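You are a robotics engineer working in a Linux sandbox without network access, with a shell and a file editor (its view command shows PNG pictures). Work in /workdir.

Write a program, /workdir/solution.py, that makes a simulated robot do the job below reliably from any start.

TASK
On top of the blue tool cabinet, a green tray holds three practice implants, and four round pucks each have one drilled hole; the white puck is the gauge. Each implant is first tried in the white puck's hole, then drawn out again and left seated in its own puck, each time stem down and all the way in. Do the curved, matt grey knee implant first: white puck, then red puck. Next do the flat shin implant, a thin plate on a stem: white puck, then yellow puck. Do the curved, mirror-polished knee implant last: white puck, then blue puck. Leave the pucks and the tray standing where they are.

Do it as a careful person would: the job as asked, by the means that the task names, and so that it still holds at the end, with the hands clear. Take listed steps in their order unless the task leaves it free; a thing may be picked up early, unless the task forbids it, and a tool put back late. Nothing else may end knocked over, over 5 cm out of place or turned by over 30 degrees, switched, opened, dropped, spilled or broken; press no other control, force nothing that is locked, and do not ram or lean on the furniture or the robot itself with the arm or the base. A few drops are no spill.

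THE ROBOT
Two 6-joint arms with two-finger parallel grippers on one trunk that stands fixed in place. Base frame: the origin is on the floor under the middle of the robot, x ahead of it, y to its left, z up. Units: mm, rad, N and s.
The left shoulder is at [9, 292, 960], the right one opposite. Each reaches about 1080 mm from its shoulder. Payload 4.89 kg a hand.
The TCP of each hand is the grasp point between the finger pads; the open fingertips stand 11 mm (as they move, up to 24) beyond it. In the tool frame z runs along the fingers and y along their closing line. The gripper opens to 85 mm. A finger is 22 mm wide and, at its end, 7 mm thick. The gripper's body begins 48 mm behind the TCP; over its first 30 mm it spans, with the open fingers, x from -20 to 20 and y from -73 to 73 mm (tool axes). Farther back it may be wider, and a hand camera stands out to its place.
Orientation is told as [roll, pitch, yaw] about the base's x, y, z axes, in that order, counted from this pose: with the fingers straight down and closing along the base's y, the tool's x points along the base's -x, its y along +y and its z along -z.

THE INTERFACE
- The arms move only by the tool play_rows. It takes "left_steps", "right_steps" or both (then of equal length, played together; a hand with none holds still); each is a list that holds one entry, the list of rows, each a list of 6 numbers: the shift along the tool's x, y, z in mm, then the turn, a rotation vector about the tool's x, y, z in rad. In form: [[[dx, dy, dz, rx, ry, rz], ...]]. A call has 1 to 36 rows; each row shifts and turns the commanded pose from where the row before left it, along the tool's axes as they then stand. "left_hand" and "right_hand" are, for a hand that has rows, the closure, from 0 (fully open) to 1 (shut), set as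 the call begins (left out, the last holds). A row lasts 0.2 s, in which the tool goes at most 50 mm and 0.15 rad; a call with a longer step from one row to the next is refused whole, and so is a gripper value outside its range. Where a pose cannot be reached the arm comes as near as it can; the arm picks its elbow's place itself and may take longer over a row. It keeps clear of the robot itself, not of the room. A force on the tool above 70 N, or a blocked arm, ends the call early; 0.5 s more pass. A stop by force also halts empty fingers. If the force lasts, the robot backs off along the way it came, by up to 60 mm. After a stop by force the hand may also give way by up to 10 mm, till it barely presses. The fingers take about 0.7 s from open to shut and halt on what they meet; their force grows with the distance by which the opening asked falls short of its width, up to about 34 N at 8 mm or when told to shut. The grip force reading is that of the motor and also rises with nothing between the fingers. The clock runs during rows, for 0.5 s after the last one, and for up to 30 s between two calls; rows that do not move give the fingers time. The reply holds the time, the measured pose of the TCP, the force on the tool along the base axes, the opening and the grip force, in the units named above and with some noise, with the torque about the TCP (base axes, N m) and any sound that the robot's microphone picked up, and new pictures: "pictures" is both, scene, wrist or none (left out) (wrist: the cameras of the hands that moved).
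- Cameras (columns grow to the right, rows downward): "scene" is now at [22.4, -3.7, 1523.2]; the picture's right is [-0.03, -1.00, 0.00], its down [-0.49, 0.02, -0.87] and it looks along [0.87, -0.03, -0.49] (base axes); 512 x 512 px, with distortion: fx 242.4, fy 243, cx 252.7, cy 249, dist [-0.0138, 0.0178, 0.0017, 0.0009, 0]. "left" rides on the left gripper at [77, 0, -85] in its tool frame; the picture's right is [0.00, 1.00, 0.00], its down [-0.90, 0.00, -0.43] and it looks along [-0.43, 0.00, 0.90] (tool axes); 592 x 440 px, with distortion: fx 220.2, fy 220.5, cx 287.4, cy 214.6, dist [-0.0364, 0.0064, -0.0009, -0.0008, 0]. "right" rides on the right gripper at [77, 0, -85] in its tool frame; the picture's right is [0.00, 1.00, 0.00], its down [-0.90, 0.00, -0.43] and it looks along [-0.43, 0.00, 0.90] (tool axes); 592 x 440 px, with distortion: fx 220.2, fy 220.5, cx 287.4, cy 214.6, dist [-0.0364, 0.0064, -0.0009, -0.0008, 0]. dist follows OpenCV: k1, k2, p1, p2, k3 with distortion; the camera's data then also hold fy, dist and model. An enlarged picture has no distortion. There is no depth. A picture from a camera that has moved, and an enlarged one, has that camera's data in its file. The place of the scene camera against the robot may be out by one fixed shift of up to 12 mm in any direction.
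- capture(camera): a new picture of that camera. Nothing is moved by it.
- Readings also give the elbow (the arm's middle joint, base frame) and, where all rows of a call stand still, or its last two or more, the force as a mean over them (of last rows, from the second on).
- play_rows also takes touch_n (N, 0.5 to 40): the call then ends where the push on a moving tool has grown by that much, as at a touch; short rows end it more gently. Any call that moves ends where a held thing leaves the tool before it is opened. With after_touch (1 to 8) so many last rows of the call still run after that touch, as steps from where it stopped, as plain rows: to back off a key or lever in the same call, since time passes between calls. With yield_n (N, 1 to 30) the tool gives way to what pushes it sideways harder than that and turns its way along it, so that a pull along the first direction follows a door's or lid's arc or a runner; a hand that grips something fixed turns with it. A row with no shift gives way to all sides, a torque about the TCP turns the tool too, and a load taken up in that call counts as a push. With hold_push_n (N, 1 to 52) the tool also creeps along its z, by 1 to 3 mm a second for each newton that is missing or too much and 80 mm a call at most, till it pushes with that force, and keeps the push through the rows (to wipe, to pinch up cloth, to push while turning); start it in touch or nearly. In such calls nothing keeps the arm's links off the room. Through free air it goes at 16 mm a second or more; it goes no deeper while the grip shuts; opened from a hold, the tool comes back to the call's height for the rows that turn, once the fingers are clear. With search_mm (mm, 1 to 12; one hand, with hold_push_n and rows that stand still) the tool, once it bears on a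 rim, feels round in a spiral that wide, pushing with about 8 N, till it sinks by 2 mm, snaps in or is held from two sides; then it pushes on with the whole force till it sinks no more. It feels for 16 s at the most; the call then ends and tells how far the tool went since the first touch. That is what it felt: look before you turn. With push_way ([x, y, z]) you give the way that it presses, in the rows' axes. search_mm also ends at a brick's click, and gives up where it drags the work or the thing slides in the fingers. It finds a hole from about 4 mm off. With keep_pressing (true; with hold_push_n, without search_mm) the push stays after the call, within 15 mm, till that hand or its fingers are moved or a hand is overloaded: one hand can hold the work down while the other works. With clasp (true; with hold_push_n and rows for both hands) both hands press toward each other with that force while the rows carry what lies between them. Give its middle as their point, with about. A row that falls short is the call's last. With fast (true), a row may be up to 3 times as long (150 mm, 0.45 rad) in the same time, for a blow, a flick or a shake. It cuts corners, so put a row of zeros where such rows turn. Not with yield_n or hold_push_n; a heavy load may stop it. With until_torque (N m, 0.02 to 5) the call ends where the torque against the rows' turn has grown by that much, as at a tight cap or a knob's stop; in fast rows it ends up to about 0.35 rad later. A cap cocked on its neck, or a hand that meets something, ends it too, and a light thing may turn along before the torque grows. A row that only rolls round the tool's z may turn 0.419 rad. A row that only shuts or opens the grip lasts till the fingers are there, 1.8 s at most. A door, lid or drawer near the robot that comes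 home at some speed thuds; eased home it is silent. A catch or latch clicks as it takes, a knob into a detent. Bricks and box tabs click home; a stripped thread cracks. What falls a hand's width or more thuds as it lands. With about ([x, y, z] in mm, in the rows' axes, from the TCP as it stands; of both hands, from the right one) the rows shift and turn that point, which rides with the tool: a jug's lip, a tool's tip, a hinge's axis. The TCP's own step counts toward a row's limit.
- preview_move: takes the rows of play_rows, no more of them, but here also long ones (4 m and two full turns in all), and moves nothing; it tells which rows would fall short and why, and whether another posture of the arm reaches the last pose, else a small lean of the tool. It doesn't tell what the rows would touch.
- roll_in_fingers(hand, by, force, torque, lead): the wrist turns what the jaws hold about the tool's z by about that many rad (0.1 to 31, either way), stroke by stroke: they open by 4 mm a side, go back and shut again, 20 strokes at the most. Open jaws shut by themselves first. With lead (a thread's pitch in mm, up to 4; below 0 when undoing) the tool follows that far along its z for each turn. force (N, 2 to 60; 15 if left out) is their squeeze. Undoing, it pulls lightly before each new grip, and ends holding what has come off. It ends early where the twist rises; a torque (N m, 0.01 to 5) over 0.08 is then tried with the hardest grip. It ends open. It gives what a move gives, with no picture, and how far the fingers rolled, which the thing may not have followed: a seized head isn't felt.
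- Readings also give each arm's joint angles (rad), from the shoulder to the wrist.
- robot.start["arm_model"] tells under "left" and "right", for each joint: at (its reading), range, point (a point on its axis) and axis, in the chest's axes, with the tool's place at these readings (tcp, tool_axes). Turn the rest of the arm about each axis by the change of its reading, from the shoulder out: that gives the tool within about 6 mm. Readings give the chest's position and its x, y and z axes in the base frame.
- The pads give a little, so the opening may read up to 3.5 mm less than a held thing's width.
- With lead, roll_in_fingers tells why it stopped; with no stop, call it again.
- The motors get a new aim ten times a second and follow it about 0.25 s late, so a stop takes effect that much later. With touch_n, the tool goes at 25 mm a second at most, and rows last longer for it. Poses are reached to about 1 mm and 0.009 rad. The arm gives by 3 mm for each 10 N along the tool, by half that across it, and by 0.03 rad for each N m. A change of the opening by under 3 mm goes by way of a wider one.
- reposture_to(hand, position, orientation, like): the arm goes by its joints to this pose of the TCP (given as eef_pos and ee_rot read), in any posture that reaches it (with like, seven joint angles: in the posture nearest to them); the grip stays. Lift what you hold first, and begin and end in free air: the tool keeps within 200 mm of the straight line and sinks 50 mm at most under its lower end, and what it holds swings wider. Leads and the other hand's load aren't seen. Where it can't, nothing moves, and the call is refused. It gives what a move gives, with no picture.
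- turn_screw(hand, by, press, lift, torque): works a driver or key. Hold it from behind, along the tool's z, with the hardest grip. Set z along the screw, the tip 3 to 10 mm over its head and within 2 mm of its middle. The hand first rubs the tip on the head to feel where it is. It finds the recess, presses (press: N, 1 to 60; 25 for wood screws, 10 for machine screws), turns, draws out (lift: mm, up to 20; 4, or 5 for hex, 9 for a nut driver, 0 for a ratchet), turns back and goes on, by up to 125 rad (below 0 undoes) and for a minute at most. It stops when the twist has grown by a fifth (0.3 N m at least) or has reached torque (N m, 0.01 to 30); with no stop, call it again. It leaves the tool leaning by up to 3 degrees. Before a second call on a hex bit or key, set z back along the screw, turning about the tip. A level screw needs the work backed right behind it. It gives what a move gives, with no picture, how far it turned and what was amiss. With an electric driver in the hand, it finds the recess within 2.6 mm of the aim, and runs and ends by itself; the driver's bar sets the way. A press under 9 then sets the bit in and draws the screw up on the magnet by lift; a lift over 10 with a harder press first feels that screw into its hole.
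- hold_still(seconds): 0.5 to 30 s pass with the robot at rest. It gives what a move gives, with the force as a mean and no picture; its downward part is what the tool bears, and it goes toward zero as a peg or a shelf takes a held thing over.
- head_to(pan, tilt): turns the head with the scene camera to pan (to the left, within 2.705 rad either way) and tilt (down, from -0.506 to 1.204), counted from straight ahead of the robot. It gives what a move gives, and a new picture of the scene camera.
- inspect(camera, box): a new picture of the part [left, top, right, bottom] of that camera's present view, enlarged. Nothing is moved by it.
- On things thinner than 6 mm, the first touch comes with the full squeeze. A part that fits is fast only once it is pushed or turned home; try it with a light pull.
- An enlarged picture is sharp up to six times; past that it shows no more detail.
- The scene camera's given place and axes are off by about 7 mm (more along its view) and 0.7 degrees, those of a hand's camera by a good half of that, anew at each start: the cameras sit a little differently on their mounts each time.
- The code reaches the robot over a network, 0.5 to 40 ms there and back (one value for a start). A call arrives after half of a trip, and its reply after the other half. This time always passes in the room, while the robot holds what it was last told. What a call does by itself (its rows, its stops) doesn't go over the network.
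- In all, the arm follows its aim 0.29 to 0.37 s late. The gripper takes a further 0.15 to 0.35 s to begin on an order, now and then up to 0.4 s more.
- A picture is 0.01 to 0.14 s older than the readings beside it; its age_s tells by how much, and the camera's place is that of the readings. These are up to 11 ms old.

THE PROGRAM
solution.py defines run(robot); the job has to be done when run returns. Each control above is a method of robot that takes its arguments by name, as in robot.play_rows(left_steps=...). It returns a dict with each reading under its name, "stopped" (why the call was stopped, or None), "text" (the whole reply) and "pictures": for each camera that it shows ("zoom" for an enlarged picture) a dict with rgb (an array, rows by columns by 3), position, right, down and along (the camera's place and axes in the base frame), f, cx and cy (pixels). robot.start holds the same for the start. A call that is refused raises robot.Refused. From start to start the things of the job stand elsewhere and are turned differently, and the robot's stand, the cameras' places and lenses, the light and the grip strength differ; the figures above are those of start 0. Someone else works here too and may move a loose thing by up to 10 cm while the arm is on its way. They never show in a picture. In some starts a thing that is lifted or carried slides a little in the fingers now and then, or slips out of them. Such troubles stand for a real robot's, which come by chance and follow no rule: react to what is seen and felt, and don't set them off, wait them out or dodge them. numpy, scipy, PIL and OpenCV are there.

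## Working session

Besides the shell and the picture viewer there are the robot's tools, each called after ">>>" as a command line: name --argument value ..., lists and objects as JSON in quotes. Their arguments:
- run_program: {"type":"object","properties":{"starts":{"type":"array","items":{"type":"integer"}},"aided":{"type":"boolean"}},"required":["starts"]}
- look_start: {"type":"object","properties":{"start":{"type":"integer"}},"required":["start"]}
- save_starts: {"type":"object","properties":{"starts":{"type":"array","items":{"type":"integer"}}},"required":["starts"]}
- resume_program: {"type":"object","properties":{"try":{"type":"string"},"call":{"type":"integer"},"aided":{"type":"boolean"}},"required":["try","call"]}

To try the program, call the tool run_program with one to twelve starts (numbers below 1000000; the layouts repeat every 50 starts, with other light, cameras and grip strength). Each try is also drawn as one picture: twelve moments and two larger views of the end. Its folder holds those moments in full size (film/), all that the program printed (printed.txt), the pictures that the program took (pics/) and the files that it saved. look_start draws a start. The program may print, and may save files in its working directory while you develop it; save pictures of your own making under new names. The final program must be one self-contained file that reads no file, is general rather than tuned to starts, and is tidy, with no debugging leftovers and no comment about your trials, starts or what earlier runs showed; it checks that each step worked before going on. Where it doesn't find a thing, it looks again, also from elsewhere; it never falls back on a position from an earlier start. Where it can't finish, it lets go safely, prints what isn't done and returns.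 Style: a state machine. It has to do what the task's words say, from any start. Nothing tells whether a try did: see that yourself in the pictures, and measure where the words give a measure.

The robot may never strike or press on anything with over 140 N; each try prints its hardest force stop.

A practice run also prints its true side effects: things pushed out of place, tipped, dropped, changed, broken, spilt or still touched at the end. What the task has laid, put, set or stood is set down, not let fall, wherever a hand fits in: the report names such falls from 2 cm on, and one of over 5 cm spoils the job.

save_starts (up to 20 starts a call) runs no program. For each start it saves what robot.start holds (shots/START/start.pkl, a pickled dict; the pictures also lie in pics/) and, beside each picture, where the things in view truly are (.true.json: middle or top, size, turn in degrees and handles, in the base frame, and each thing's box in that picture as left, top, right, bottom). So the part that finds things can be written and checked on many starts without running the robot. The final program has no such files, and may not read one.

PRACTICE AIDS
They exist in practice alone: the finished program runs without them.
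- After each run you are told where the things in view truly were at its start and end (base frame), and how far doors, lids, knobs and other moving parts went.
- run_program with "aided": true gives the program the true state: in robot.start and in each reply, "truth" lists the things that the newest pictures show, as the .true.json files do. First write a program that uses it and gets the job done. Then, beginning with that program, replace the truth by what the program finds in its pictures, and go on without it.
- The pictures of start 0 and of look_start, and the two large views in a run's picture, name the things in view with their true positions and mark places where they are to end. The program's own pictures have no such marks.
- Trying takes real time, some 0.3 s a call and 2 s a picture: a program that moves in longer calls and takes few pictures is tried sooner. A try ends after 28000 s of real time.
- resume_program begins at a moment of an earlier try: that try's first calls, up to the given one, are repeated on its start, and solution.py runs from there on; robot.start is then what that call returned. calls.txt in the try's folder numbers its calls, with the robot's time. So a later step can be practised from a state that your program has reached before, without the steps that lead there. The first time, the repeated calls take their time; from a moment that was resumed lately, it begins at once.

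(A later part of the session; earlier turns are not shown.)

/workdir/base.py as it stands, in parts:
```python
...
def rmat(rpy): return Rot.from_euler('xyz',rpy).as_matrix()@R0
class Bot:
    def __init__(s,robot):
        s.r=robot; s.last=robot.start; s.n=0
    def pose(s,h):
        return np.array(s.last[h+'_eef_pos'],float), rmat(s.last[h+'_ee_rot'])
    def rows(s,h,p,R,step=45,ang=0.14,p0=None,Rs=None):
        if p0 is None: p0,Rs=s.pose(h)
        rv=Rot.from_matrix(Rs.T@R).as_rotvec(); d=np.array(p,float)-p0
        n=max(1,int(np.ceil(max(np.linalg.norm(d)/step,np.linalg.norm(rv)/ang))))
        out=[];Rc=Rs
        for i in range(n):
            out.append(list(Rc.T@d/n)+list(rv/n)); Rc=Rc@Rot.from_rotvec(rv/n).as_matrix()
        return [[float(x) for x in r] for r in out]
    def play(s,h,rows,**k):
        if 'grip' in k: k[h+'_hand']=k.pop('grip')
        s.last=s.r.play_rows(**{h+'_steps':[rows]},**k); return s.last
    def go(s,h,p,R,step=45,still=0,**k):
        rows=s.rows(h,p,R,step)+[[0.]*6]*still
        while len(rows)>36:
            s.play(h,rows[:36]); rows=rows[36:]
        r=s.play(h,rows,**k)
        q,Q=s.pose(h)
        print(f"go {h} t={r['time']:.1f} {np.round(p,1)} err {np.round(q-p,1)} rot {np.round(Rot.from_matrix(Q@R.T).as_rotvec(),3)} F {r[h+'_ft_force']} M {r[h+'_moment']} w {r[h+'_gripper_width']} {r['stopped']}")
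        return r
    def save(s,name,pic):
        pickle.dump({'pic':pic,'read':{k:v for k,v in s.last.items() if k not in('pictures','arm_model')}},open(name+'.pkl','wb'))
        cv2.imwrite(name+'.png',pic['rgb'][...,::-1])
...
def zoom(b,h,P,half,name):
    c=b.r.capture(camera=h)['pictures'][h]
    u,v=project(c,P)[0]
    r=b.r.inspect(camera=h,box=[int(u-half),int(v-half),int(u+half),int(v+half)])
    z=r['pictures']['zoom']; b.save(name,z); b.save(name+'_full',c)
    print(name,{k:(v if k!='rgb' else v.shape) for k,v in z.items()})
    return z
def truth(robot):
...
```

>>> run_program --starts '[0]' --aided true

```text
start 0: the program ran to its end; ended at 23 s after 29 calls; force stops 0; side effects: none; picture: runs/003_start0/film.png
truly, at the start (base frame, mm): matt knee implant middle [639.0, -185.0, 1007.0], turned 90.0 degrees; white puck socket top [589.0, 188.0, 980.0], turned -174.0 degrees; red puck socket top [881.0, -120.0, 980.0], turned 90.0 degrees; flat shin implant middle [725.0, -100.0, 994.0], turned 90.0 degrees; yellow puck socket top [871.0, 80.0, 980.0], turned 90.0 degrees; polished knee implant middle [639.0, -15.0, 1007.0], turned 90.0 degrees; blue puck socket top [764.0, 267.0, 980.0], turned -153.0 degrees; socket tray middle [681.0, -100.0, 977.0], turned 90.0 degrees; carrier puck middle [589.0, 188.0, 983.0], turned -174.0 degrees
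truly, at the end (base frame, mm): matt knee implant middle [639.0, -185.0, 1007.0], turned 90.0 degrees; white puck socket top [589.0, 188.0, 980.0], turned -174.0 degrees; red puck socket top [881.0, -120.0, 980.0], turned 90.0 degrees; flat shin implant middle [725.0, -100.0, 994.0], turned 90.0 degrees; yellow puck socket top [871.0, 80.0, 980.0], turned 90.0 degrees; polished knee implant middle [639.0, -15.0, 1007.0], turned 90.0 degrees; blue puck socket top [764.0, 267.0, 980.0], turned -153.0 degrees; socket tray middle [681.0, -100.0, 977.0], turned 90.0 degrees; carrier puck middle [881.0, -120.0, 983.0], turned 90.0 degrees; socket switch middle [936.0, -335.0, 1217.0], turned to -7.0 degrees (shut -7.0, open 7.0); second socket switch middle [936.0, -365.0, 1217.0], turned to 7.0 degrees (shut -7.0, open 7.0); big spanner middle [480.0, -540.0, 885.0], turned -178.0 degrees; top tool cabinet drawer middle [610.0, 50.0, 863.0], slid to 0.0 (shut 0.0, open 375.0); carrier puck middle [589.0, 188.0, 983.0], turned -174.0 degrees; safety goggles middle [700.0, -680.0, 917.0], turned -100.0 degrees; carrier puck middle [871.0, 80.0, 983.0], turned 90.0 degrees
truly, parts that move: top tool cabinet drawer slides from 0 (shut) to 375 (open) mm: 0 at the start, 0 to 0 on the way, 0 at the end; socket switch turns from -7 (shut) to 7 (open) degrees: -7 at the start, -7 to -7 on the way, -7 at the end; second socket switch turns from -7 (shut) to 7 (open) degrees: 7 at the start, 7 to 7 on the way, 7 at the end; second tool cabinet drawer slides from 0 (shut) to 375 (open) mm: 0 at the start, 0 to 0 on the way, 0 at the end; third tool cabinet drawer slides from 0 (shut) to 375 (open) mm: 0 at the start, 0 to 0 on the way, 0 at the end
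01]), 'along': array([ 0.4333, -0.0019, -0.9013]), 'f': 811.2, 'cx': 297.2, 'cy': 201.5, 'age_s': 0.043, 'rgb': (444, 592, 3)}
go right t=9.5 [ 589  188 1100] err [-1.6 -0.6  1.7] rot [ 0.003  0.006 -0.002] F [0.0, 0.4, 0.3] M [-0.06, 0.01, 0.01] w 85.2 None
white {'position': array([ 511.1,  187.1, 1186.7]), 'right': array([0.0022, 1.    , 0.0033]), 'down': array([ 0.9049, -0.0034,  0.4258]), 'along': array([ 0.4258,  0.002 , -0.9049]), 'f': 811.2, 'cx': 297.2, 'cy': 276.1, 'age_s': 0.024, 'rgb': (444, 592, 3)}
go right t=10.6 [ 589  188 1060] err [ 2.  -0.1 -1.1] rot [-0.003 -0.002 -0.002] F [0.6, 0.5, -0.4] M [-0.01, 0.03, 0.02] w 85.2 None
white2 {'position': array([ 513.5,  188.5, 1143.3]), 'right': array([ 0.0021,  1.    , -0.0045]), 'down': array([0.9013, 0.    , 0.4333]), 'along': array([ 0.4333, -0.0049, -0.9013]), 'f': 1394.2, 'cx': 298.4, 'cy': 149.4, 'age_s': 0.048, 'rgb': (444, 592, 3)}
go right t=11.9 [ 589  188 1120] err [-0.6 -1.4 -0.3] rot [0.005 0.002 0.005] F [0.5, 0.3, -0.2] M [0.0, -0.01, -0.01] w 85.2 None
go right t=14.4 [ 530 -185 1110] err [ 0.9  0.  -1.2] rot [ 0.007  0.001 -0.002] F [-0.3, -0.6, -0.4] M [0.01, 0.0, -0.03] w 85.2 None
go right t=16.1 [ 530 -185 1060] err [-1.7 -0.2  1.3] rot [-0.007 -0.003  0.002] F [-0.6, 0.3, -0.6] M [0.02, 0.03, -0.02] w 85.2 None
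matt_side {'position': array([ 416.7, -185.2, 1087.4]), 'right': array([-0.0023,  1.    , -0.008 ]), 'down': array([0.4984, 0.0081, 0.8669]), 'along': array([ 0.8669, -0.0019, -0.4984]), 'f': 808.3, 'cx': 297.2, 'cy': 79.1, 'age_s': 0.047, 'rgb': (444, 592, 3)}
go right t=18.0 [ 530 -185 1120] err [ 0.9  0.3 -1.2] rot [0. 0. 0.] F [0.9, 0.3, -0.1] M [-0.01, 0.0, 0.01] w 85.2 None
go right t=21.2 [ 640 -290 1120] err [ 0.2 -0.1  1.7] rot [-0.     0.005  0.003] F [0.7, 0.0, -1.1] M [0.02, -0.03, -0.03] w 85.2 None
go right t=23.1 [ 640 -290 1070] err [-0.2  1.2  0. ] rot [-0.004 -0.004 -0.001] F [0.0, -0.4, 0.1] M [-0.01, 0.02, 0.03] w 85.2 None
matt_side2 {'position': array([ 639.1, -402.2, 1085.7]), 'right': array([-1.    ,  0.0027, -0.0045]), 'down': array([-0.0029,  0.4175,  0.9087]), 'along': array([ 0.0043,  0.9087, -0.4175]), 'f': 810.1, 'cx': 293.5, 'cy': 157.1, 'age_s': 0.024, 'rgb': (444, 592, 3)}
shin_side2 {'position': array([ 639.1, -402.1, 1085.8]), 'right': array([-1.    ,  0.0028, -0.0043]), 'down': array([-0.0027,  0.4176,  0.9086]), 'along': array([ 0.0045,  0.9086, -0.4175]), 'f': 1211.5, 'cx': 625.3, 'cy': 58.1, 'age_s': 0.027, 'rgb': (444, 592, 3)}
```

```bash
cd /workdir; ls runs/003_start0 runs/003_start0/*/ | head -90; head -c 2500 runs/003_start0/printed.txt; head -5 runs/003_start0/calls.txt | cut -c1-300
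cat > mont.py <<'E'
import sys
from PIL import Image, ImageDraw
out=sys.argv[1]; cols=int(sys.argv[2]); fs=sys.argv[3:]
ims=[Image.open(f).convert('RGB') for f in fs]
w=max(i.width for i in ims); h=max(i.height for i in ims)
W=Image.new('RGB',(w*cols,h*((len(ims)+cols-1)//cols)))
for k,i in enumerate(ims):
    ImageDraw.Draw(i).text((3,3),'/'.join(fs[k].split('/')[-2:]),fill=(255,255,0))
    W.paste(i,((k%cols)*w,(k//cols)*h))
W.save(out)
E
cd runs/003_start0; python3 ../../mont.py ../../pics/a.png 3 over.png matt.png shin.png pol.png white.png white2.png matt_side.png matt_side2.png shin_side2.png
```

```text
runs/003_start0:
calls.txt
film
film.png
matt.pkl
matt.png
matt_full.pkl
matt_full.png
matt_side.pkl
matt_side.png
matt_side2.pkl
matt_side2.png
matt_side2_full.pkl
matt_side2_full.png
matt_side_full.pkl
matt_side_full.png
over.pkl
over.png
pics
pol.pkl
pol.png
pol_full.pkl
pol_full.png
printed.txt
shin.pkl
shin.png
shin_full.pkl
shin_full.png
shin_side2.pkl
shin_side2.png
shin_side2_full.pkl
shin_side2_full.png
solution.py
white.pkl
white.png
white2.pkl
white2.png
white2_full.pkl
white2_full.png
white_full.pkl
white_full.png

runs/003_start0/film/:
00_0s.png
01_0s.png
02_3s.png
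03_3s.png
04_10s.png
05_10s.png
06_16s.png
07_16s.png
08_23s.png
09_23s.png
10_23s.png
11_23s.png

runs/003_start0/pics/:
000_left.json
000_left.png
000_right.json
000_right.png
000_scene.json
000_scene.png
002_right.json
002_right.png
002_scene.json
002_scene.png
004_right.json
004_right.png
005_zoom.json
005_zoom.png
007_right.json
007_right.png
008_zoom.json
008_zoom.png
010_right.json
010_right.png
011_zoom.json
011_zoom.png
014_right.json
014_right.png
015_zoom.json
015_zoom.png
017_right.json
017_right.png
018_zoom.json
018_zoom.png
023_right.json
023_right.png
024_zoom.json
<class 'list'> [{'name': 'matt knee implant', 'centre': [639.0, -185.0, 1007.0], 'size': [60.0, 57.0, 78.0], 'yaw': 90.0, 'tilt': 0, 'foot_top_z': [968.0, 1046.0]}, {'name': 'white puck socket', 'top': [589.0, 188.0, 980.0], 'size': [14.0, 14.0], 'yaw': -174.0}, {'name': 'red puck socket', 'top': [881.0, -120.0, 9
go left t=1.5 [ 353  330 1280] err [-1.9 -0.6 -0.2] rot [-0.005 -0.002 -0.   ] F [0.1, 0.0, -0.1] M [-0.03, 0.0, 0.01] w 85.3 None
go right t=3.3 [ 620 -100 1200] err [ 0.3  0.3 -0.9] rot [-0.002  0.     0.   ] F [1.2, 0.2, 0.5] M [-0.04, 0.02, 0.0] w 85.2 None
time: 3.3
left_eef_pos: [351.3, 329.5, 1279.7]
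left_ee_rot: [0.0, -0.002, 0.0]
left_ft_force: [0.1, 0.0, 0.1]
left_moment: [-0.01, 0.01, 0.02]
left_gripper_width: 85.3
left_finger_force: 0.1
left_joint angles: [-0.152, -0.429, 0.0, 1.536, 1.108, 1.571, -0.154]
left_elbow: [-113.5, 385.6, 1346.0]
right_eef_pos: [620.3, -99.7, 1199.1]
right_ee_rot: [-0.002, 0.0, 0.0]
right_ft_force: [1.2, 0.2, 0.5]
right_moment: [-0.04, 0.02, 0.0]
right_gripper_width: 85.2
right_finger_force: 0.1
right_joint angles: [0.311, 0.356, 0.0, 1.002, 1.358, 1.573, 0.311]
right_elbow: [200.0, -369.8, 1359.1]
right joints allow a turn about the tool's z of: [2.618, -3.316]
chest position: [-0.1, -0.1, 960.0]
chest axes: [[1.0, 0.0001, 0.0], [-0.0001, 1.0, -0.0001], [0.0, 0.0001, 1.0]]
head pan, tilt: [-0.035, 0.508]
go right t=4.7 [ 620 -185 1110] err [-0.9  1.9  0. ] rot [ 0.002 -0.002  0.   ] F [1.0, 0.0, -0.8] M [0.0, 0.02, -0.02] w 85.2 None
matt {'position': array([ 541.8, -183.3, 1194.4]), 'right': array([9.e-04, 1.e+00, 3.e-04]), 'down': array([ 0.9018, -0.001 ,  0.4321]), 'along': array([ 4.321e-01, -1.000e-04, -9.018e-01]), 'f': 811.2, 'cx': 304.7, 'cy': 197.9, 'age_s': 0.039, 'rgb': (444, 592, 3)}
go right t=6.2 [ 700 -100 1100] err [ 0.9 -1.  -0.9] rot [-0.002  0.     0.   ] F [-0.5, 0.5, -0.1] M [-0.02, 0.01, -0.03] w 85.2 None
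shin {'position': array([ 623.6, -100.9, 1183.4]), 'right': array([ 2.0e-04,  1.0e+00, -2.2e-03]), 'down': array([9.026e-01, 8.000e-04, 4.306e-01]), 'along': array([ 0.4306, -0.0021, -0.9026]), 'f': 810.6, 'cx': 293.5, 'cy': 186.8, 'age_s': 0.053, 'rgb': (444, 592, 3)}
go right t=7.7 [ 620  -15 1110] err [-0.5  0.3  2.3] rot [-0.002 -0.003 -0.   ] F [-0.4, 0.2, -0.6] M [0.0, -0.01, 0.0] w 85.2 None
pol {'position': array([ 541.8,  -14.7, 1196.7]), 'right': array([ 8.0e-04,  1.0e+00, -1.8e-03]), 'down': array([9.013e-01, 2.000e-04, 4.333e-01]), 'along': array([ 0.4333, -0.0019, -0.901 1.5 s play_rows
2 3.3 s play_rows
3 4.7 s play_rows
4 4.7 s capture
5 4.8 s inspect
```

View /workdir/pics/a.png

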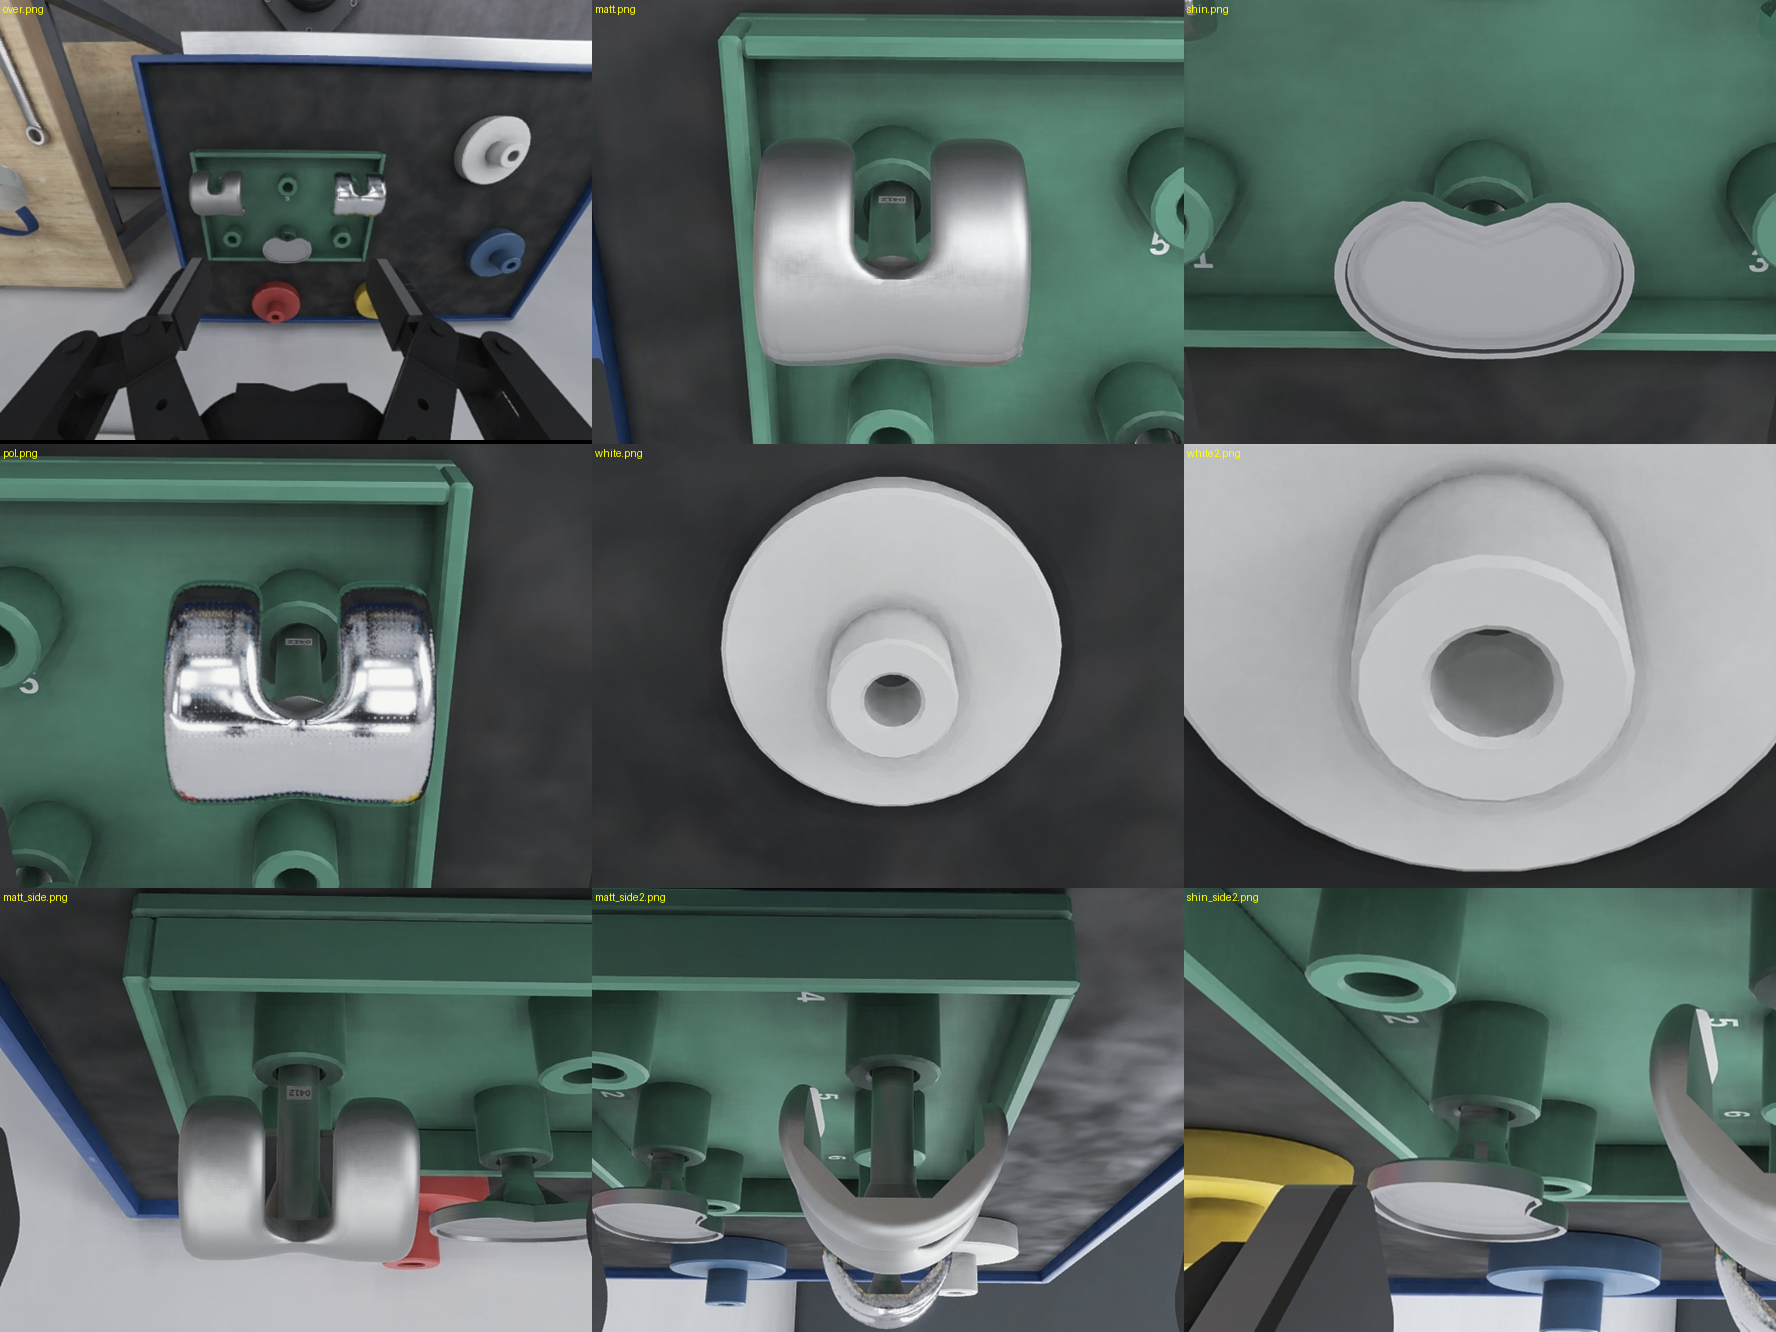

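```bash
cd /workdir; cat > e2.py <<'E'
def run(robot):
    b=Bot(robot)
    matt=np.array([639,-185,968.]); white=np.array([589,188,1006.]); red=np.array([881,-120,1006.])
    th=0.45
    R=rmat([0,-th,0])
    b.go('left',[400,430,1250],rmat([0,0,0]))
    b.go('right',matt+[0,0,150],R)
    for tgt,yaw in (([881,-6,1085],0.4),([920,0,1085],0.4),([950,0,1085],0.4)):
        rows=b.rows('right',tgt,rmat([0,-th,yaw]))
        r=robot.preview_move(right_steps=[rows]); print(r.keys()); print(r['text'][:600])
    zoom(b,'right',matt+[0,0,50],50,'pre')
    G=matt+[0,0,70]
    b.go('right',G+[0,0,30],R)
    for i in range(4): b.go('right',G,R)
    for i in range(3):
        b.play('right',[[0.]*6]); print('still',b.last['right_eef_pos'],b.last['right_ee_rot'])
    for i in range(4):
        b.play('right',[[0,0.3,0,0,0,0.]]); print('0.3y',b.last['right_eef_pos'],b.last['right_ee_rot'])
    b.go('right',G,R)
    zoom(b,'right',matt+[0,0,50],80,'open')
    r=b.play('right',[[0.]*6],grip=1.0); print(r['text'])
    r=b.play('right',[[0.]*6]*3); print(r['right_gripper_width'],r['right_ft_force'],r['right_finger_force'],r['time'])
    zoom(b,'right',matt+[0,0,50],80,'shut')
    p,Q=b.pose('right')
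    b.go('right',p+[0,0,80],R,step=15,still=3)
    zoom(b,'right',matt+[0,0,120],90,'lift')
    zoom(b,'right',matt+[0,0,95],45,'lift2')
    b.go('right',[600,0,1200],R,still=3)
    b.go('left',[600,110,1250],rmat([0,-1.13,-1.57]))
    b.go('left',[600,110,1170],rmat([0,-1.13,-1.57]))
    zoom(b,'left',np.array([600,0,1170.]),60,'side')
    b.go('left',[600,150,1250],rmat([0,-1.13,-1.57]))
    b.go('left',[400,430,1250],rmat([0,0,0]))
    b.go('right',white+[0,0,70+30],R,still=3)
    zoom(b,'right',white+[0,0,20],70,'hov30')
    for i in range(3): b.go('right',white+[0,0,70+6],R)
    zoom(b,'right',white+[0,0,5],45,'hov6')
    r=b.go('right',white+[0,0,70-32],R,step=3,touch_n=8)
    zoom(b,'right',white+[0,0,5],45,'in')
    print(r['text'])
    b.go('right',white+[0,0,70+20],R,step=5,still=3)
    zoom(b,'right',white+[0,0,5],45,'out')
E
cat base.py e2.py > solution.py
```

```text
(no output)
```

>>> run_program --starts '[0]'

```text
start 0: the program ran to its end; ended at 45 s after 52 calls; force stops 0; side effects: casting is still touched; picture: runs/004_start0/film.png
truly, at the start (base frame, mm): matt knee implant middle [639.0, -185.0, 1007.0], turned 90.0 degrees; white puck socket top [589.0, 188.0, 980.0], turned -174.0 degrees; red puck socket top [881.0, -120.0, 980.0], turned 90.0 degrees; flat shin implant middle [725.0, -100.0, 994.0], turned 90.0 degrees; yellow puck socket top [871.0, 80.0, 980.0], turned 90.0 degrees; polished knee implant middle [639.0, -15.0, 1007.0], turned 90.0 degrees; blue puck socket top [764.0, 267.0, 980.0], turned -153.0 degrees; socket tray middle [681.0, -100.0, 977.0], turned 90.0 degrees; carrier puck middle [589.0, 188.0, 983.0], turned -174.0 degrees
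truly, at the end (base frame, mm): matt knee implant middle [589.0, 188.0, 1064.0], turned 90.0 degrees; white puck socket top [589.0, 188.0, 980.0], turned -174.0 degrees; red puck socket top [881.0, -120.0, 980.0], turned 90.0 degrees; flat shin implant middle [725.0, -100.0, 994.0], turned 90.0 degrees; yellow puck socket top [871.0, 80.0, 980.0], turned 90.0 degrees; polished knee implant middle [639.0, -15.0, 1007.0], turned 90.0 degrees; carrier puck middle [589.0, 188.0, 983.0], turned -174.0 degrees; carrier puck middle [764.0, 267.0, 983.0], turned -153.0 degrees; top tool cabinet drawer middle [610.0, 50.0, 863.0], slid to 0.0 (shut 0.0, open 375.0); carrier puck middle [871.0, 80.0, 983.0], turned 90.0 degrees; socket tray middle [681.0, -100.0, 977.0], turned 90.0 degrees; second tool cabinet drawer middle [610.0, 50.0, 755.0], slid to 0.0 (shut 0.0, open 375.0); carrier puck middle [881.0, -120.0, 983.0], turned 90.0 degrees
truly, parts that move: top tool cabinet drawer slides from 0 (shut) to 375 (open) mm: 0 at the start, 0 to 0 on the way, 0 at the end; second tool cabinet drawer slides from 0 (shut) to 375 (open) mm: 0 at the start, 0 to 0 on the way, 0 at the end; second socket switch turns from -7 (shut) to 7 (open) degrees: 7 at the start, 7 to 7 on the way, 7 at the end
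6] F [-0.6, 0.8, -3.3] M [-0.02, 0.03, -0.01] w 59.8 None
go right t=39.6 [ 589.  188. 1082.] err [ 0.9  0.8 -0.3] rot [-0.002  0.007 -0.003] F [-1.3, 0.0, -2.5] M [-0.02, -0.02, 0.0] w 59.8 None
go right t=40.5 [ 589.  188. 1082.] err [ 0.  -0.4  0. ] rot [ 0.008 -0.002 -0.001] F [-0.2, 0.8, -3.0] M [0.01, 0.02, 0.04] w 59.8 None
hov6 {'position': array([ 482.4,  187.8, 1124.7]), 'right': array([0.0028, 1.    , 0.006 ]), 'down': array([ 0.6236, -0.0064,  0.7816]), 'along': array([ 0.7817,  0.0015, -0.6236]), 'f': 1082.7, 'cx': 297.7, 'cy': 382.9, 'age_s': 0.025, 'rgb': (444, 592, 3)}
go right t=42.3 [ 589.  188. 1044.] err [-0.3 -0.5 31.7] rot [ 0.006 -0.002 -0.002] F [0.9, 0.2, -2.2] M [0.02, -0.03, 0.0] w 59.8 stopped in row 5 (right hand): the force on the tool changed by as much as was asked; the commanded pose now lies on the row's line, as far along as the tool got
in {'position': array([ 482.2,  187.5, 1118.4]), 'right': array([0.0028, 1.    , 0.006 ]), 'down': array([ 0.6238, -0.0065,  0.7816]), 'along': array([ 0.7816,  0.0016, -0.6238]), 'f': 1083.7, 'cx': 297.7, 'cy': 348.5, 'age_s': 0.026, 'rgb': (444, 592, 3)}
time: 42.3
left_eef_pos: [401.3, 429.5, 1252.9]
left_ee_rot: [0.0, -0.002, -0.001]
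left_ft_force: [0.4, 0.1, 0.2]
left_moment: [0.03, -0.03, 0.02]
left_gripper_width: 85.3
left_finger_force: 0.1
left_joint angles: [-0.431, -0.368, 0.0, 1.58, 1.211, 1.571, -0.433]
left_elbow: [-75.0, 350.3, 1359.3]
right_eef_pos: [588.7, 187.5, 1075.7]
right_ee_rot: [0.007, -0.452, -0.005]
right_ft_force: [0.9, 0.2, -2.2]
right_moment: [0.02, -0.03, 0.0]
right_gripper_width: 59.8
right_finger_force: 33.9
right_joint angles: [0.78, 0.609, 0.0, 1.084, 2.03, 1.88, 0.731]
right_elbow: [228.9, -242.2, 1306.5]
right joints allow a turn about the tool's z of: [2.269, -3.665]
chest position: [-0.1, -0.2, 960.0]
chest axes: [[1.0, 0.0, 0.0], [0.0, 1.0, 0.0], [0.0, 0.0, 1.0]]
head pan, tilt: [-0.035, 0.508]
stopped in row 5 (right hand): the force on the tool changed by as much as was asked; the commanded pose now lies on the row's line, as far along as the tool got
go right t=44.8 [ 589.  188. 1096.] err [ 0.2  0.3 -1. ] rot [-0.002 -0.002 -0.002] F [-0.3, -0.1, -3.8] M [-0.05, 0.03, 0.01] w 59.8 None
out {'position': array([ 482.8,  188.4, 1137.8]), 'right': array([ 0.0027,  1.    , -0.0028]), 'down': array([6.247e-01, 4.000e-04, 7.809e-01]), 'along': array([ 0.7809, -0.0039, -0.6247]), 'f': 1080.6, 'cx': 297.6, 'cy': 441.7, 'age_s': 0.04, 'rgb': (444, 592, 3)}
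```

```bash
cd /workdir/runs/004_start0; grep -v "position'" printed.txt | grep -v "^left_\|^right_j\|^chest\|^head\|elbow" | cut -c1-400 | head -70;  python3 ../../mont.py ../../pics/a.png 3 pre.png shut.png lift_full.png lift.png lift2.png side.png hov30.png hov6.png in.png
```

```text
go left t=2.2 [ 400  430 1250] err [ 0.3 -2.  -1.3] rot [-0.005  0.     0.   ] F [0.1, 0.1, -0.1] M [-0.04, 0.0, 0.01] w 85.3 None
go right t=4.1 [ 639. -185. 1118.] err [ 0.3 -1.3 -1.1] rot [-0.003  0.007  0.001] F [1.1, 0.1, 0.5] M [-0.03, 0.02, 0.0] w 85.2 None
dict_keys(['stopped', 'text', 'every row is in reach', 'pictures'])
every row is in reach
dict_keys(['stopped', 'text', 'every row is in reach', 'pictures'])
every row is in reach
dict_keys(['stopped', 'text', 'right hand would fall short', 'pictures'])
right hand would fall short: row 9 (row 9: joint 3 at its end (1 is at the shoulder); short by 19.0 mm and 0.017 rad; no clear posture reaches the last pose from here; it does with the tool turned by [0.209, -0.489, 0.0] rad about the base axes)
go right t=5.6 [ 639. -185. 1068.] err [ 0.4  2.  -0.5] rot [ 0.004 -0.005 -0.   ] F [-0.3, 0.6, -0.6] M [0.03, 0.01, 0.0] w 85.2 None
go right t=6.5 [ 639. -185. 1038.] err [-1.1  0.8  0.3] rot [-0.002 -0.004 -0.001] F [-0.7, 0.4, -0.1] M [0.0, -0.01, -0.03] w 85.2 None
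go right t=7.5 [ 639. -185. 1038.] err [ 0.  -0.3 -0.3] rot [ 0.    -0.002  0.   ] F [-0.3, 0.5, 0.5] M [-0.01, 0.0, -0.03] w 85.2 None
go right t=8.4 [ 639. -185. 1038.] err [ 0.2 -0.5  0.7] rot [0.    0.007 0.   ] F [-0.7, 0.5, -0.2] M [-0.02, 0.01, -0.01] w 85.2 None
go right t=9.3 [ 639. -185. 1038.] err [ 0.1 -0.5  0.8] rot [ 0.    -0.002  0.   ] F [0.3, 0.5, 1.6] M [-0.02, 0.0, 0.0] w 85.2 None
still [639.1, -185.5, 1038.7] [0.0, -0.452, 0.0]
still [639.1, -185.5, 1038.7] [0.0, -0.452, 0.0]
still [639.1, -185.5, 1038.7] [0.0, -0.452, 0.0]
0.3y [639.1, -185.5, 1038.7] [0.0, -0.452, 0.0]
0.3y [639.1, -185.5, 1038.7] [0.0, -0.452, 0.0]
0.3y [639.3, -184.5, 1038.7] [0.0, -0.452, 0.0]
0.3y [639.1, -184.4, 1039.6] [0.0, -0.452, 0.0]
go right t=16.6 [ 639. -185. 1038.] err [ 0.3  0.7 -0.4] rot [ 0.    -0.002  0.   ] F [0.6, -0.6, 0.1] M [-0.03, -0.03, 0.06] w 85.2 None
time: 19.0
right_eef_pos: [639.3, -184.3, 1037.6]
right_ee_rot: [0.002, -0.452, -0.002]
right_ft_force: [0.2, 0.6, -0.8]
right_mean force: [0.06, -0.09, 0.07]
right_moment: [-0.01, 0.02, 0.03]
right_gripper_width: 59.8
right_finger_force: 34.1
right joints allow a turn about the tool's z of: [2.793, -3.142]
59.8 [0.4, 0.0, -0.4] 33.8 20.3
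go right t=23.0 [ 639.3 -184.3 1117.6] err [-0.3 -1.   0.2] rot [ 0.    -0.002  0.   ] F [0.8, -0.1, -3.5] M [0.0, 0.02, 0.0] w 59.8 None
go right t=25.7 [ 600    0 1200] err [ 0.   1.1 -1.3] rot [ 0.    -0.002  0.   ] F [0.1, -0.2, -2.6] M [-0.02, 0.03, -0.04] w 59.8 None
go left t=29.2 [ 600  110 1250] err [-0.6 -0.2  0.7] rot [ 0.001  0.001 -0.001] F [-0.3, -0.2, -0.5] M [-0.01, 0.01, -0.03] w 85.3 None
go left t=30.3 [ 600  110 1170] err [-0.2  0.3 -0.8] rot [-0.003  0.001  0.   ] F [0.5, -0.5, -0.1] M [-0.01, 0.01, -0.01] w 85.3 None
go left t=31.8 [ 600  150 1250] err [-0.2  1.7  0.3] rot [-0.001 -0.     0.001] F [0.5, 0.2, -0.4] M [-0.01, 0.01, 0.0] w 85.3 None
go left t=35.3 [ 400  430 1250] err [ 1.6 -0.3  3. ] rot [ 0.    -0.004  0.   ] F [1.0, -0.3, 0.0] M [-0.04, -0.01, 0.01] w 85.3 None
go right t=37.6 [ 589.  188. 1106.] err [-0.7 -0.7  2.7] rot [-0.002  0.005 -0.003] F [0.3, 0.3, -3.6] M [0.0, 0.02, -0.04] w 59.8 None
go right t=38.7 [ 589.  188. 1082.] err [-0.6 -0.3 -0.4] rot [-0.002 -0.004  0.006] F [-0.6, 0.8, -3.3] M [-0.02, 0.03, -0.01] w 59.8 None
go right t=39.6 [ 589.  188. 1082.] err [ 0.9  0.8 -0.3] rot [-0.002  0.007 -0.003] F [-1.3, 0.0, -2.5] M [-0.02, -0.02, 0.0] w 59.8 None
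go right t=40.5 [ 589.  188. 1082.] err [ 0.  -0.4  0. ] rot [ 0.008 -0.002 -0.001] F [-0.2, 0.8, -3.0] M [0.01, 0.02, 0.04] w 59.8 None
go right t=42.3 [ 589.  188. 1044.] err [-0.3 -0.5 31.7] rot [ 0.006 -0.002 -0.002] F [0.9, 0.2, -2.2] M [0.02, -0.03, 0.0] w 59.8 stopped in row 5 (right hand): the force on the tool changed by as much as was asked; the commanded pose now lies on the row's line, as far along as the tool got
time: 42.3
right_eef_pos: [588.7, 187.5, 1075.7]
right_ee_rot: [0.007, -0.452, -0.005]
right_ft_force: [0.9, 0.2, -2.2]
right_moment: [0.02, -0.03, 0.0]
right_gripper_width: 59.8
right_finger_force: 33.9
right joints allow a turn about the tool's z of: [2.269, -3.665]
stopped in row 5 (right hand): the force on the tool changed by as much as was asked; the commanded pose now lies on the row's line, as far along as the tool got
go right t=44.8 [ 589.  188. 1096.] err [ 0.2  0.3 -1. ] rot [-0.002 -0.002 -0.002] F [-0.3, -0.1, -3.8] M [-0.05, 0.03, 0.01] w 59.8 None
```

View /workdir/pics/a.png

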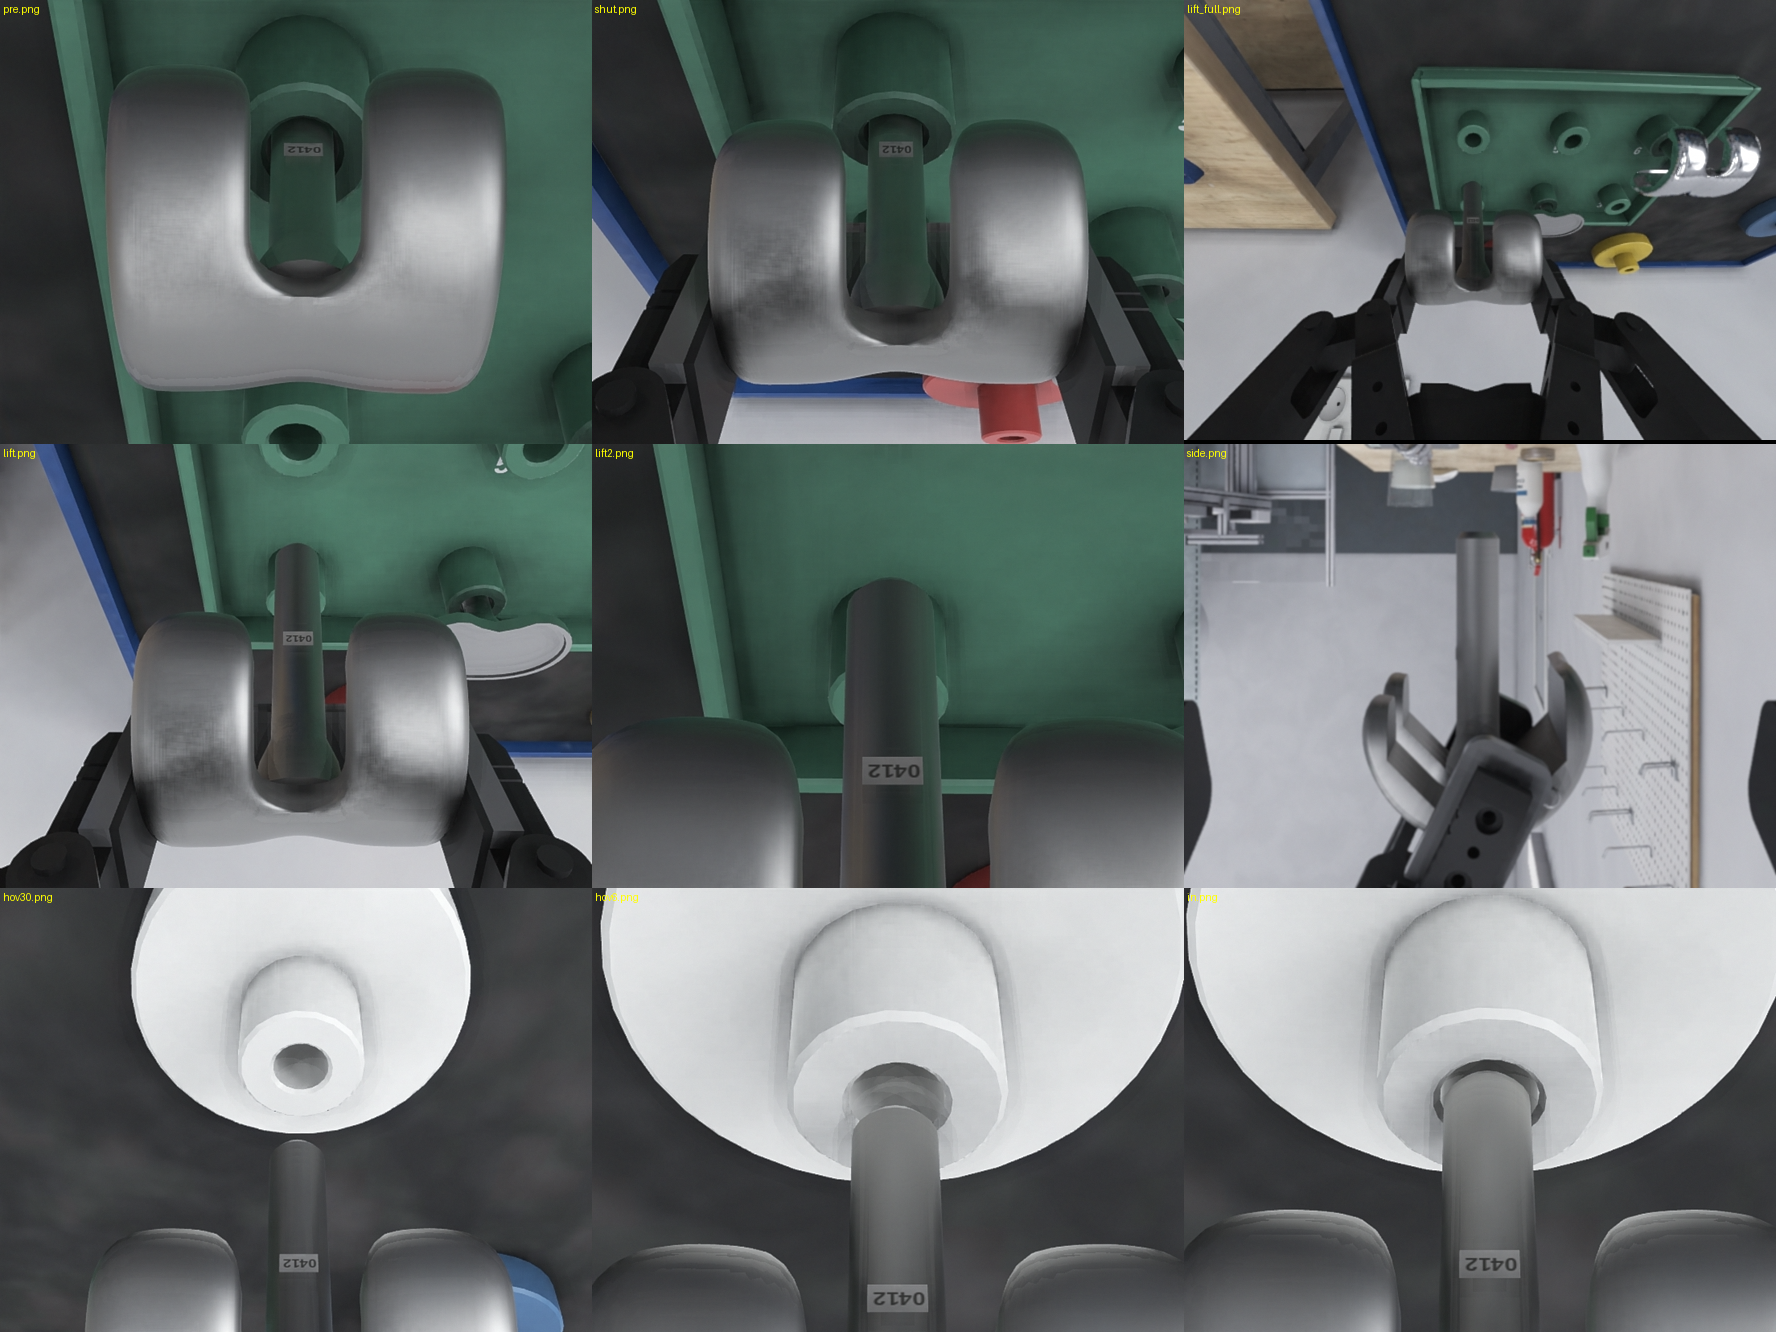

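```bash
cd /workdir; python3 - <<'E'
s=open('base.py').read()
s=s.replace("s.r=robot; s.last=robot.start; s.n=0","s.r=robot; s.last=robot.start; s.n=0; s.cmd={h:s.pose(h) for h in ('left','right')}\n        for h in s.cmd: s.cmd[h]=(s.cmd[h][0],rmat(np.round(s.last[h+'_ee_rot'],2)))")
s=s.replace("if p0 is None: p0,Rs=s.pose(h)","if p0 is None: p0,Rs=s.cmd[h]")
s=s.replace("s.last=s.r.play_rows(**{h+'_steps':[rows]},**k); return s.last","""s.last=s.r.play_rows(**{h+'_steps':[rows]},**k)
        p,R=s.cmd[h]; p0=p
        for r in rows:
            p=p+R@np.array(r[:3]); R=R@Rot.from_rotvec(r[3:]).as_matrix()
        if 'hold_push_n' in k: p=s.pose(h)[0]
        elif s.last['stopped'] and np.linalg.norm(p-p0)>0:
            d=(p-p0)/np.linalg.norm(p-p0); p=p0+d*((s.pose(h)[0]-p0)@d)
        s.cmd[h]=(p,R)
        return s.last""")
s=s.replace("""    print(name,{k:(v if k!='rgb' else v.shape) for k,v in z.items()})\n""","")
s=s.replace("{r['stopped']}\")","{(r['stopped'] or '')[:30]}\")")
s+='''
def brief(r,h):
    print('   ',r['time'],r[h+'_eef_pos'],r[h+'_ee_rot'],'F',r[h+'_ft_force'],r.get(h+'_mean force'),'M',r[h+'_moment'],'w',r[h+'_gripper_width'],r[h+'_finger_force'],'|',r['stopped'],'|',[(k,v) for k,v in r.items() if not k.startswith(('left_','right_','chest','head','right joints','left joints')) and k not in ('text','pictures','time','stopped','truth')])
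'''
open('base.py','w').write(s)
E
cat > e3.py <<'E'
def run(robot):
    b=Bot(robot)
    matt=np.array([639,-185,968.]); white=np.array([589,188,1006.]); red=np.array([881,-120,1006.])
    th=0.45
    R=rmat([0,-th,0]); h='right'
    b.go('left',[400,430,1250],rmat([0,0,0]))
    b.go('right',matt+[0,0,150],R)
    G=matt+[0,0,70]
    b.go('right',G,R)
    r=b.play('right',[[0.]*6],grip=1.0)
    p,Q=b.pose('right'); tip=Q.T@(matt-p); print('tip',tip)
    b.go('right',G+[0,0,100],R,step=15,still=3); brief(b.last,h)
    b.go('right',white+[0,0,70+70],R)
    down=R.T@np.array([0,0,-1.])
    def tipnow():
        p,Q=b.pose(h); return np.round(p+Q@tip-white,1)
    for k,off in enumerate([(0,0),(-1,0),(2,0),(0,2),(-3,0),(0,-3.5),(2.5,2.5)]):
        o=np.array([*off,0.])
        b.go(h,white+o+[0,0,70+15],R)
        b.go(h,white+o+[0,0,70+3],R); print('OFF',off,'tip',tipnow())
        r=b.go(h,white+o+[0,0,70-4],R,step=1,touch_n=4); print('   tip',tipnow())
        r=b.play(h,[[0.]*6]*3,hold_push_n=10,search_mm=5,push_way=[float(x) for x in down]); brief(r,h); print('   tip',tipnow())
        if k==0: print(r['text'])
        zoom(b,h,white+[0,0,5],55,f'in{k}')
        p=b.cmd[h][0]
        b.go(h,[p[0],p[1],1006+70+20],R,step=8,still=3); brief(b.last,h)
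        zoom(b,h,white+[0,0,5],55,f'out{k}')
E
cat base.py e3.py > solution.py
```

```text
(no output)
```

>>> run_program --starts '[0]'

```text
start 0: the program ran to its end; ended at 189 s after 69 calls; force stops 0; side effects: none; picture: runs/005_start0/film.png
truly, at the start (base frame, mm): matt knee implant middle [639.0, -185.0, 1007.0], turned 90.0 degrees; white puck socket top [589.0, 188.0, 980.0], turned -174.0 degrees; red puck socket top [881.0, -120.0, 980.0], turned 90.0 degrees; flat shin implant middle [725.0, -100.0, 994.0], turned 90.0 degrees; yellow puck socket top [871.0, 80.0, 980.0], turned 90.0 degrees; polished knee implant middle [639.0, -15.0, 1007.0], turned 90.0 degrees; blue puck socket top [764.0, 267.0, 980.0], turned -153.0 degrees; socket tray middle [681.0, -100.0, 977.0], turned 90.0 degrees; carrier puck middle [589.0, 188.0, 983.0], turned -174.0 degrees
truly, at the end (base frame, mm): matt knee implant middle [659.0, -193.0, 998.0], turned 86.0 degrees; white puck socket top [597.0, 211.0, 980.0], turned -173.0 degrees; red puck socket top [881.0, -120.0, 980.0], turned 90.0 degrees; flat shin implant middle [725.0, -100.0, 994.0], turned 90.0 degrees; yellow puck socket top [871.0, 80.0, 980.0], turned 90.0 degrees; polished knee implant middle [639.0, -15.0, 1007.0], turned 90.0 degrees; blue puck socket top [764.0, 267.0, 980.0], turned -153.0 degrees; carrier puck middle [597.0, 211.0, 983.0], turned -173.0 degrees; carrier puck middle [764.0, 267.0, 983.0], turned -153.0 degrees; top tool cabinet drawer middle [610.0, 50.0, 863.0], slid to 0.0 (shut 0.0, open 375.0); carrier puck middle [871.0, 80.0, 983.0], turned 90.0 degrees; socket tray middle [681.0, -100.0, 977.0], turned 90.0 degrees; second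 tool cabinet drawer middle [610.0, 50.0, 755.0], slid to 0.0 (shut 0.0, open 375.0); carrier puck middle [881.0, -120.0, 983.0], turned 90.0 degrees
truly, parts that move: top tool cabinet drawer slides from 0 (shut) to 375 (open) mm: 0 at the start, 0 to 0 on the way, 0 at the end; second tool cabinet drawer slides from 0 (shut) to 375 (open) mm: 0 at the start, 0 to 0 on the way, 0 at the end; third tool cabinet drawer slides from 0 (shut) to 375 (open) mm: 0 at the start, 0 to 0 on the way, 0 at the end
 0.7   3.7 -42.5]
go right t=148.9 [ 590.3  191.8 1096. ] err [ 1.3  0.  -3.9] rot [-0.001 -0.007 -0.   ] F [-0.2, 0.5, 0.3] M [0.01, 0.01, 0.0] w 0.0 
    148.9 [591.6, 191.8, 1092.1] [-0.001, -0.457, 0.0] F [-0.2, 0.5, 0.3] [-0.08, 0.01, 0.2] M [0.01, 0.01, 0.0] w 0.0 26.2 | None | []
go right t=149.9 [ 589.   184.5 1091. ] err [ 1.6 -0.2 -4.1] rot [ 0.    -0.007  0.   ] F [-0.1, 0.0, -0.4] M [0.02, -0.01, -0.01] w 0.0 
go right t=150.8 [ 589.   184.5 1079. ] err [ 0.7 -0.1 -3.7] rot [-0.001 -0.007 -0.   ] F [-0.6, -0.5, 0.5] M [-0.01, 0.0, -0.01] w 0.0 
OFF (0, -3.5) tip [ 0.1 -4.3  0.6]
go right t=153.0 [ 589.   184.5 1072. ] err [ 1.6 -0.3 -3.7] rot [-0.001 -0.007 -0.   ] F [-0.5, 0.3, -0.2] M [-0.04, 0.03, 0.02] w 0.0 
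   tip [ 1.  -4.5 -6.4]
    158.8 [591.2, 183.8, 1025.0] [0.012, -0.463, -0.007] F [0.9, -0.8, 1.2] [-0.01, -0.47, 4.0] M [-0.02, -0.01, -0.02] w 0.0 26.2 | stopped in row 3 (right hand): it sank and bears again, or is held from two sides; the commanded pose is now the measured one | [('the right tool went since the first touch', [0.6, -0.6, -6.7]), ('stopped in row 3 (right hand)', 'it sank and bears again, or is held from two sides; the commanded pose is now the measured one')]
   tip [  2.   -4.1 -49.7]
go right t=162.1 [ 591.2  183.8 1096. ] err [-1.1 -0.6 -0.3] rot [ 0.011 -0.013 -0.002] F [-0.2, 0.1, -0.3] M [-0.01, 0.03, -0.01] w 0.0 
    162.1 [590.1, 183.2, 1095.7] [0.012, -0.463, -0.007] F [-0.2, 0.1, -0.3] [-0.17, -0.02, -0.06] M [-0.01, 0.03, -0.01] w 0.0 25.4 | None | []
go right t=163.2 [ 591.5  190.5 1091. ] err [-1.9 -1.2 -0.3] rot [ 0.009 -0.013 -0.003] F [0.2, -0.4, 0.9] M [0.0, -0.02, -0.01] w 0.0 
go right t=164.1 [ 591.5  190.5 1079. ] err [-1.5 -1.  -0.1] rot [ 0.011 -0.013 -0.002] F [-0.1, 0.9, 0.3] M [-0.03, 0.0, 0.0] w 0.0 
OFF (2.5, 2.5) tip [0.8 1.6 4.2]
go right t=166.2 [ 591.5  190.5 1072. ] err [-0.6 -0.4  0.1] rot [ 0.011 -0.013 -0.002] F [0.1, 0.3, -0.4] M [0.02, 0.0, 0.0] w 0.0 
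   tip [ 1.7  2.2 -2.6]
    185.9 [594.2, 195.2, 1031.8] [0.017, -0.466, -0.009] F [-1.9, 1.4, 8.6] [-0.07, -0.09, 7.01] M [0.07, 0.02, 0.01] w 0.0 25.5 | None | [('the right tool went since the first touch', [2.2, 5.0, 0.0])]
   tip [  5.2   7.6 -42.9]
go right t=189.2 [ 594.2  195.2 1096. ] err [-1.1 -1.9 -4.5] rot [ 0.007 -0.014 -0.001] F [-1.0, 0.3, -0.9] M [0.05, -0.01, 0.01] w 0.0 
    189.2 [593.1, 193.3, 1091.5] [0.008, -0.464, -0.005] F [-1.0, 0.3, -0.9] [-0.11, 0.22, -0.07] M [0.05, -0.01, 0.01] w 0.0 25.9 | None | []
```

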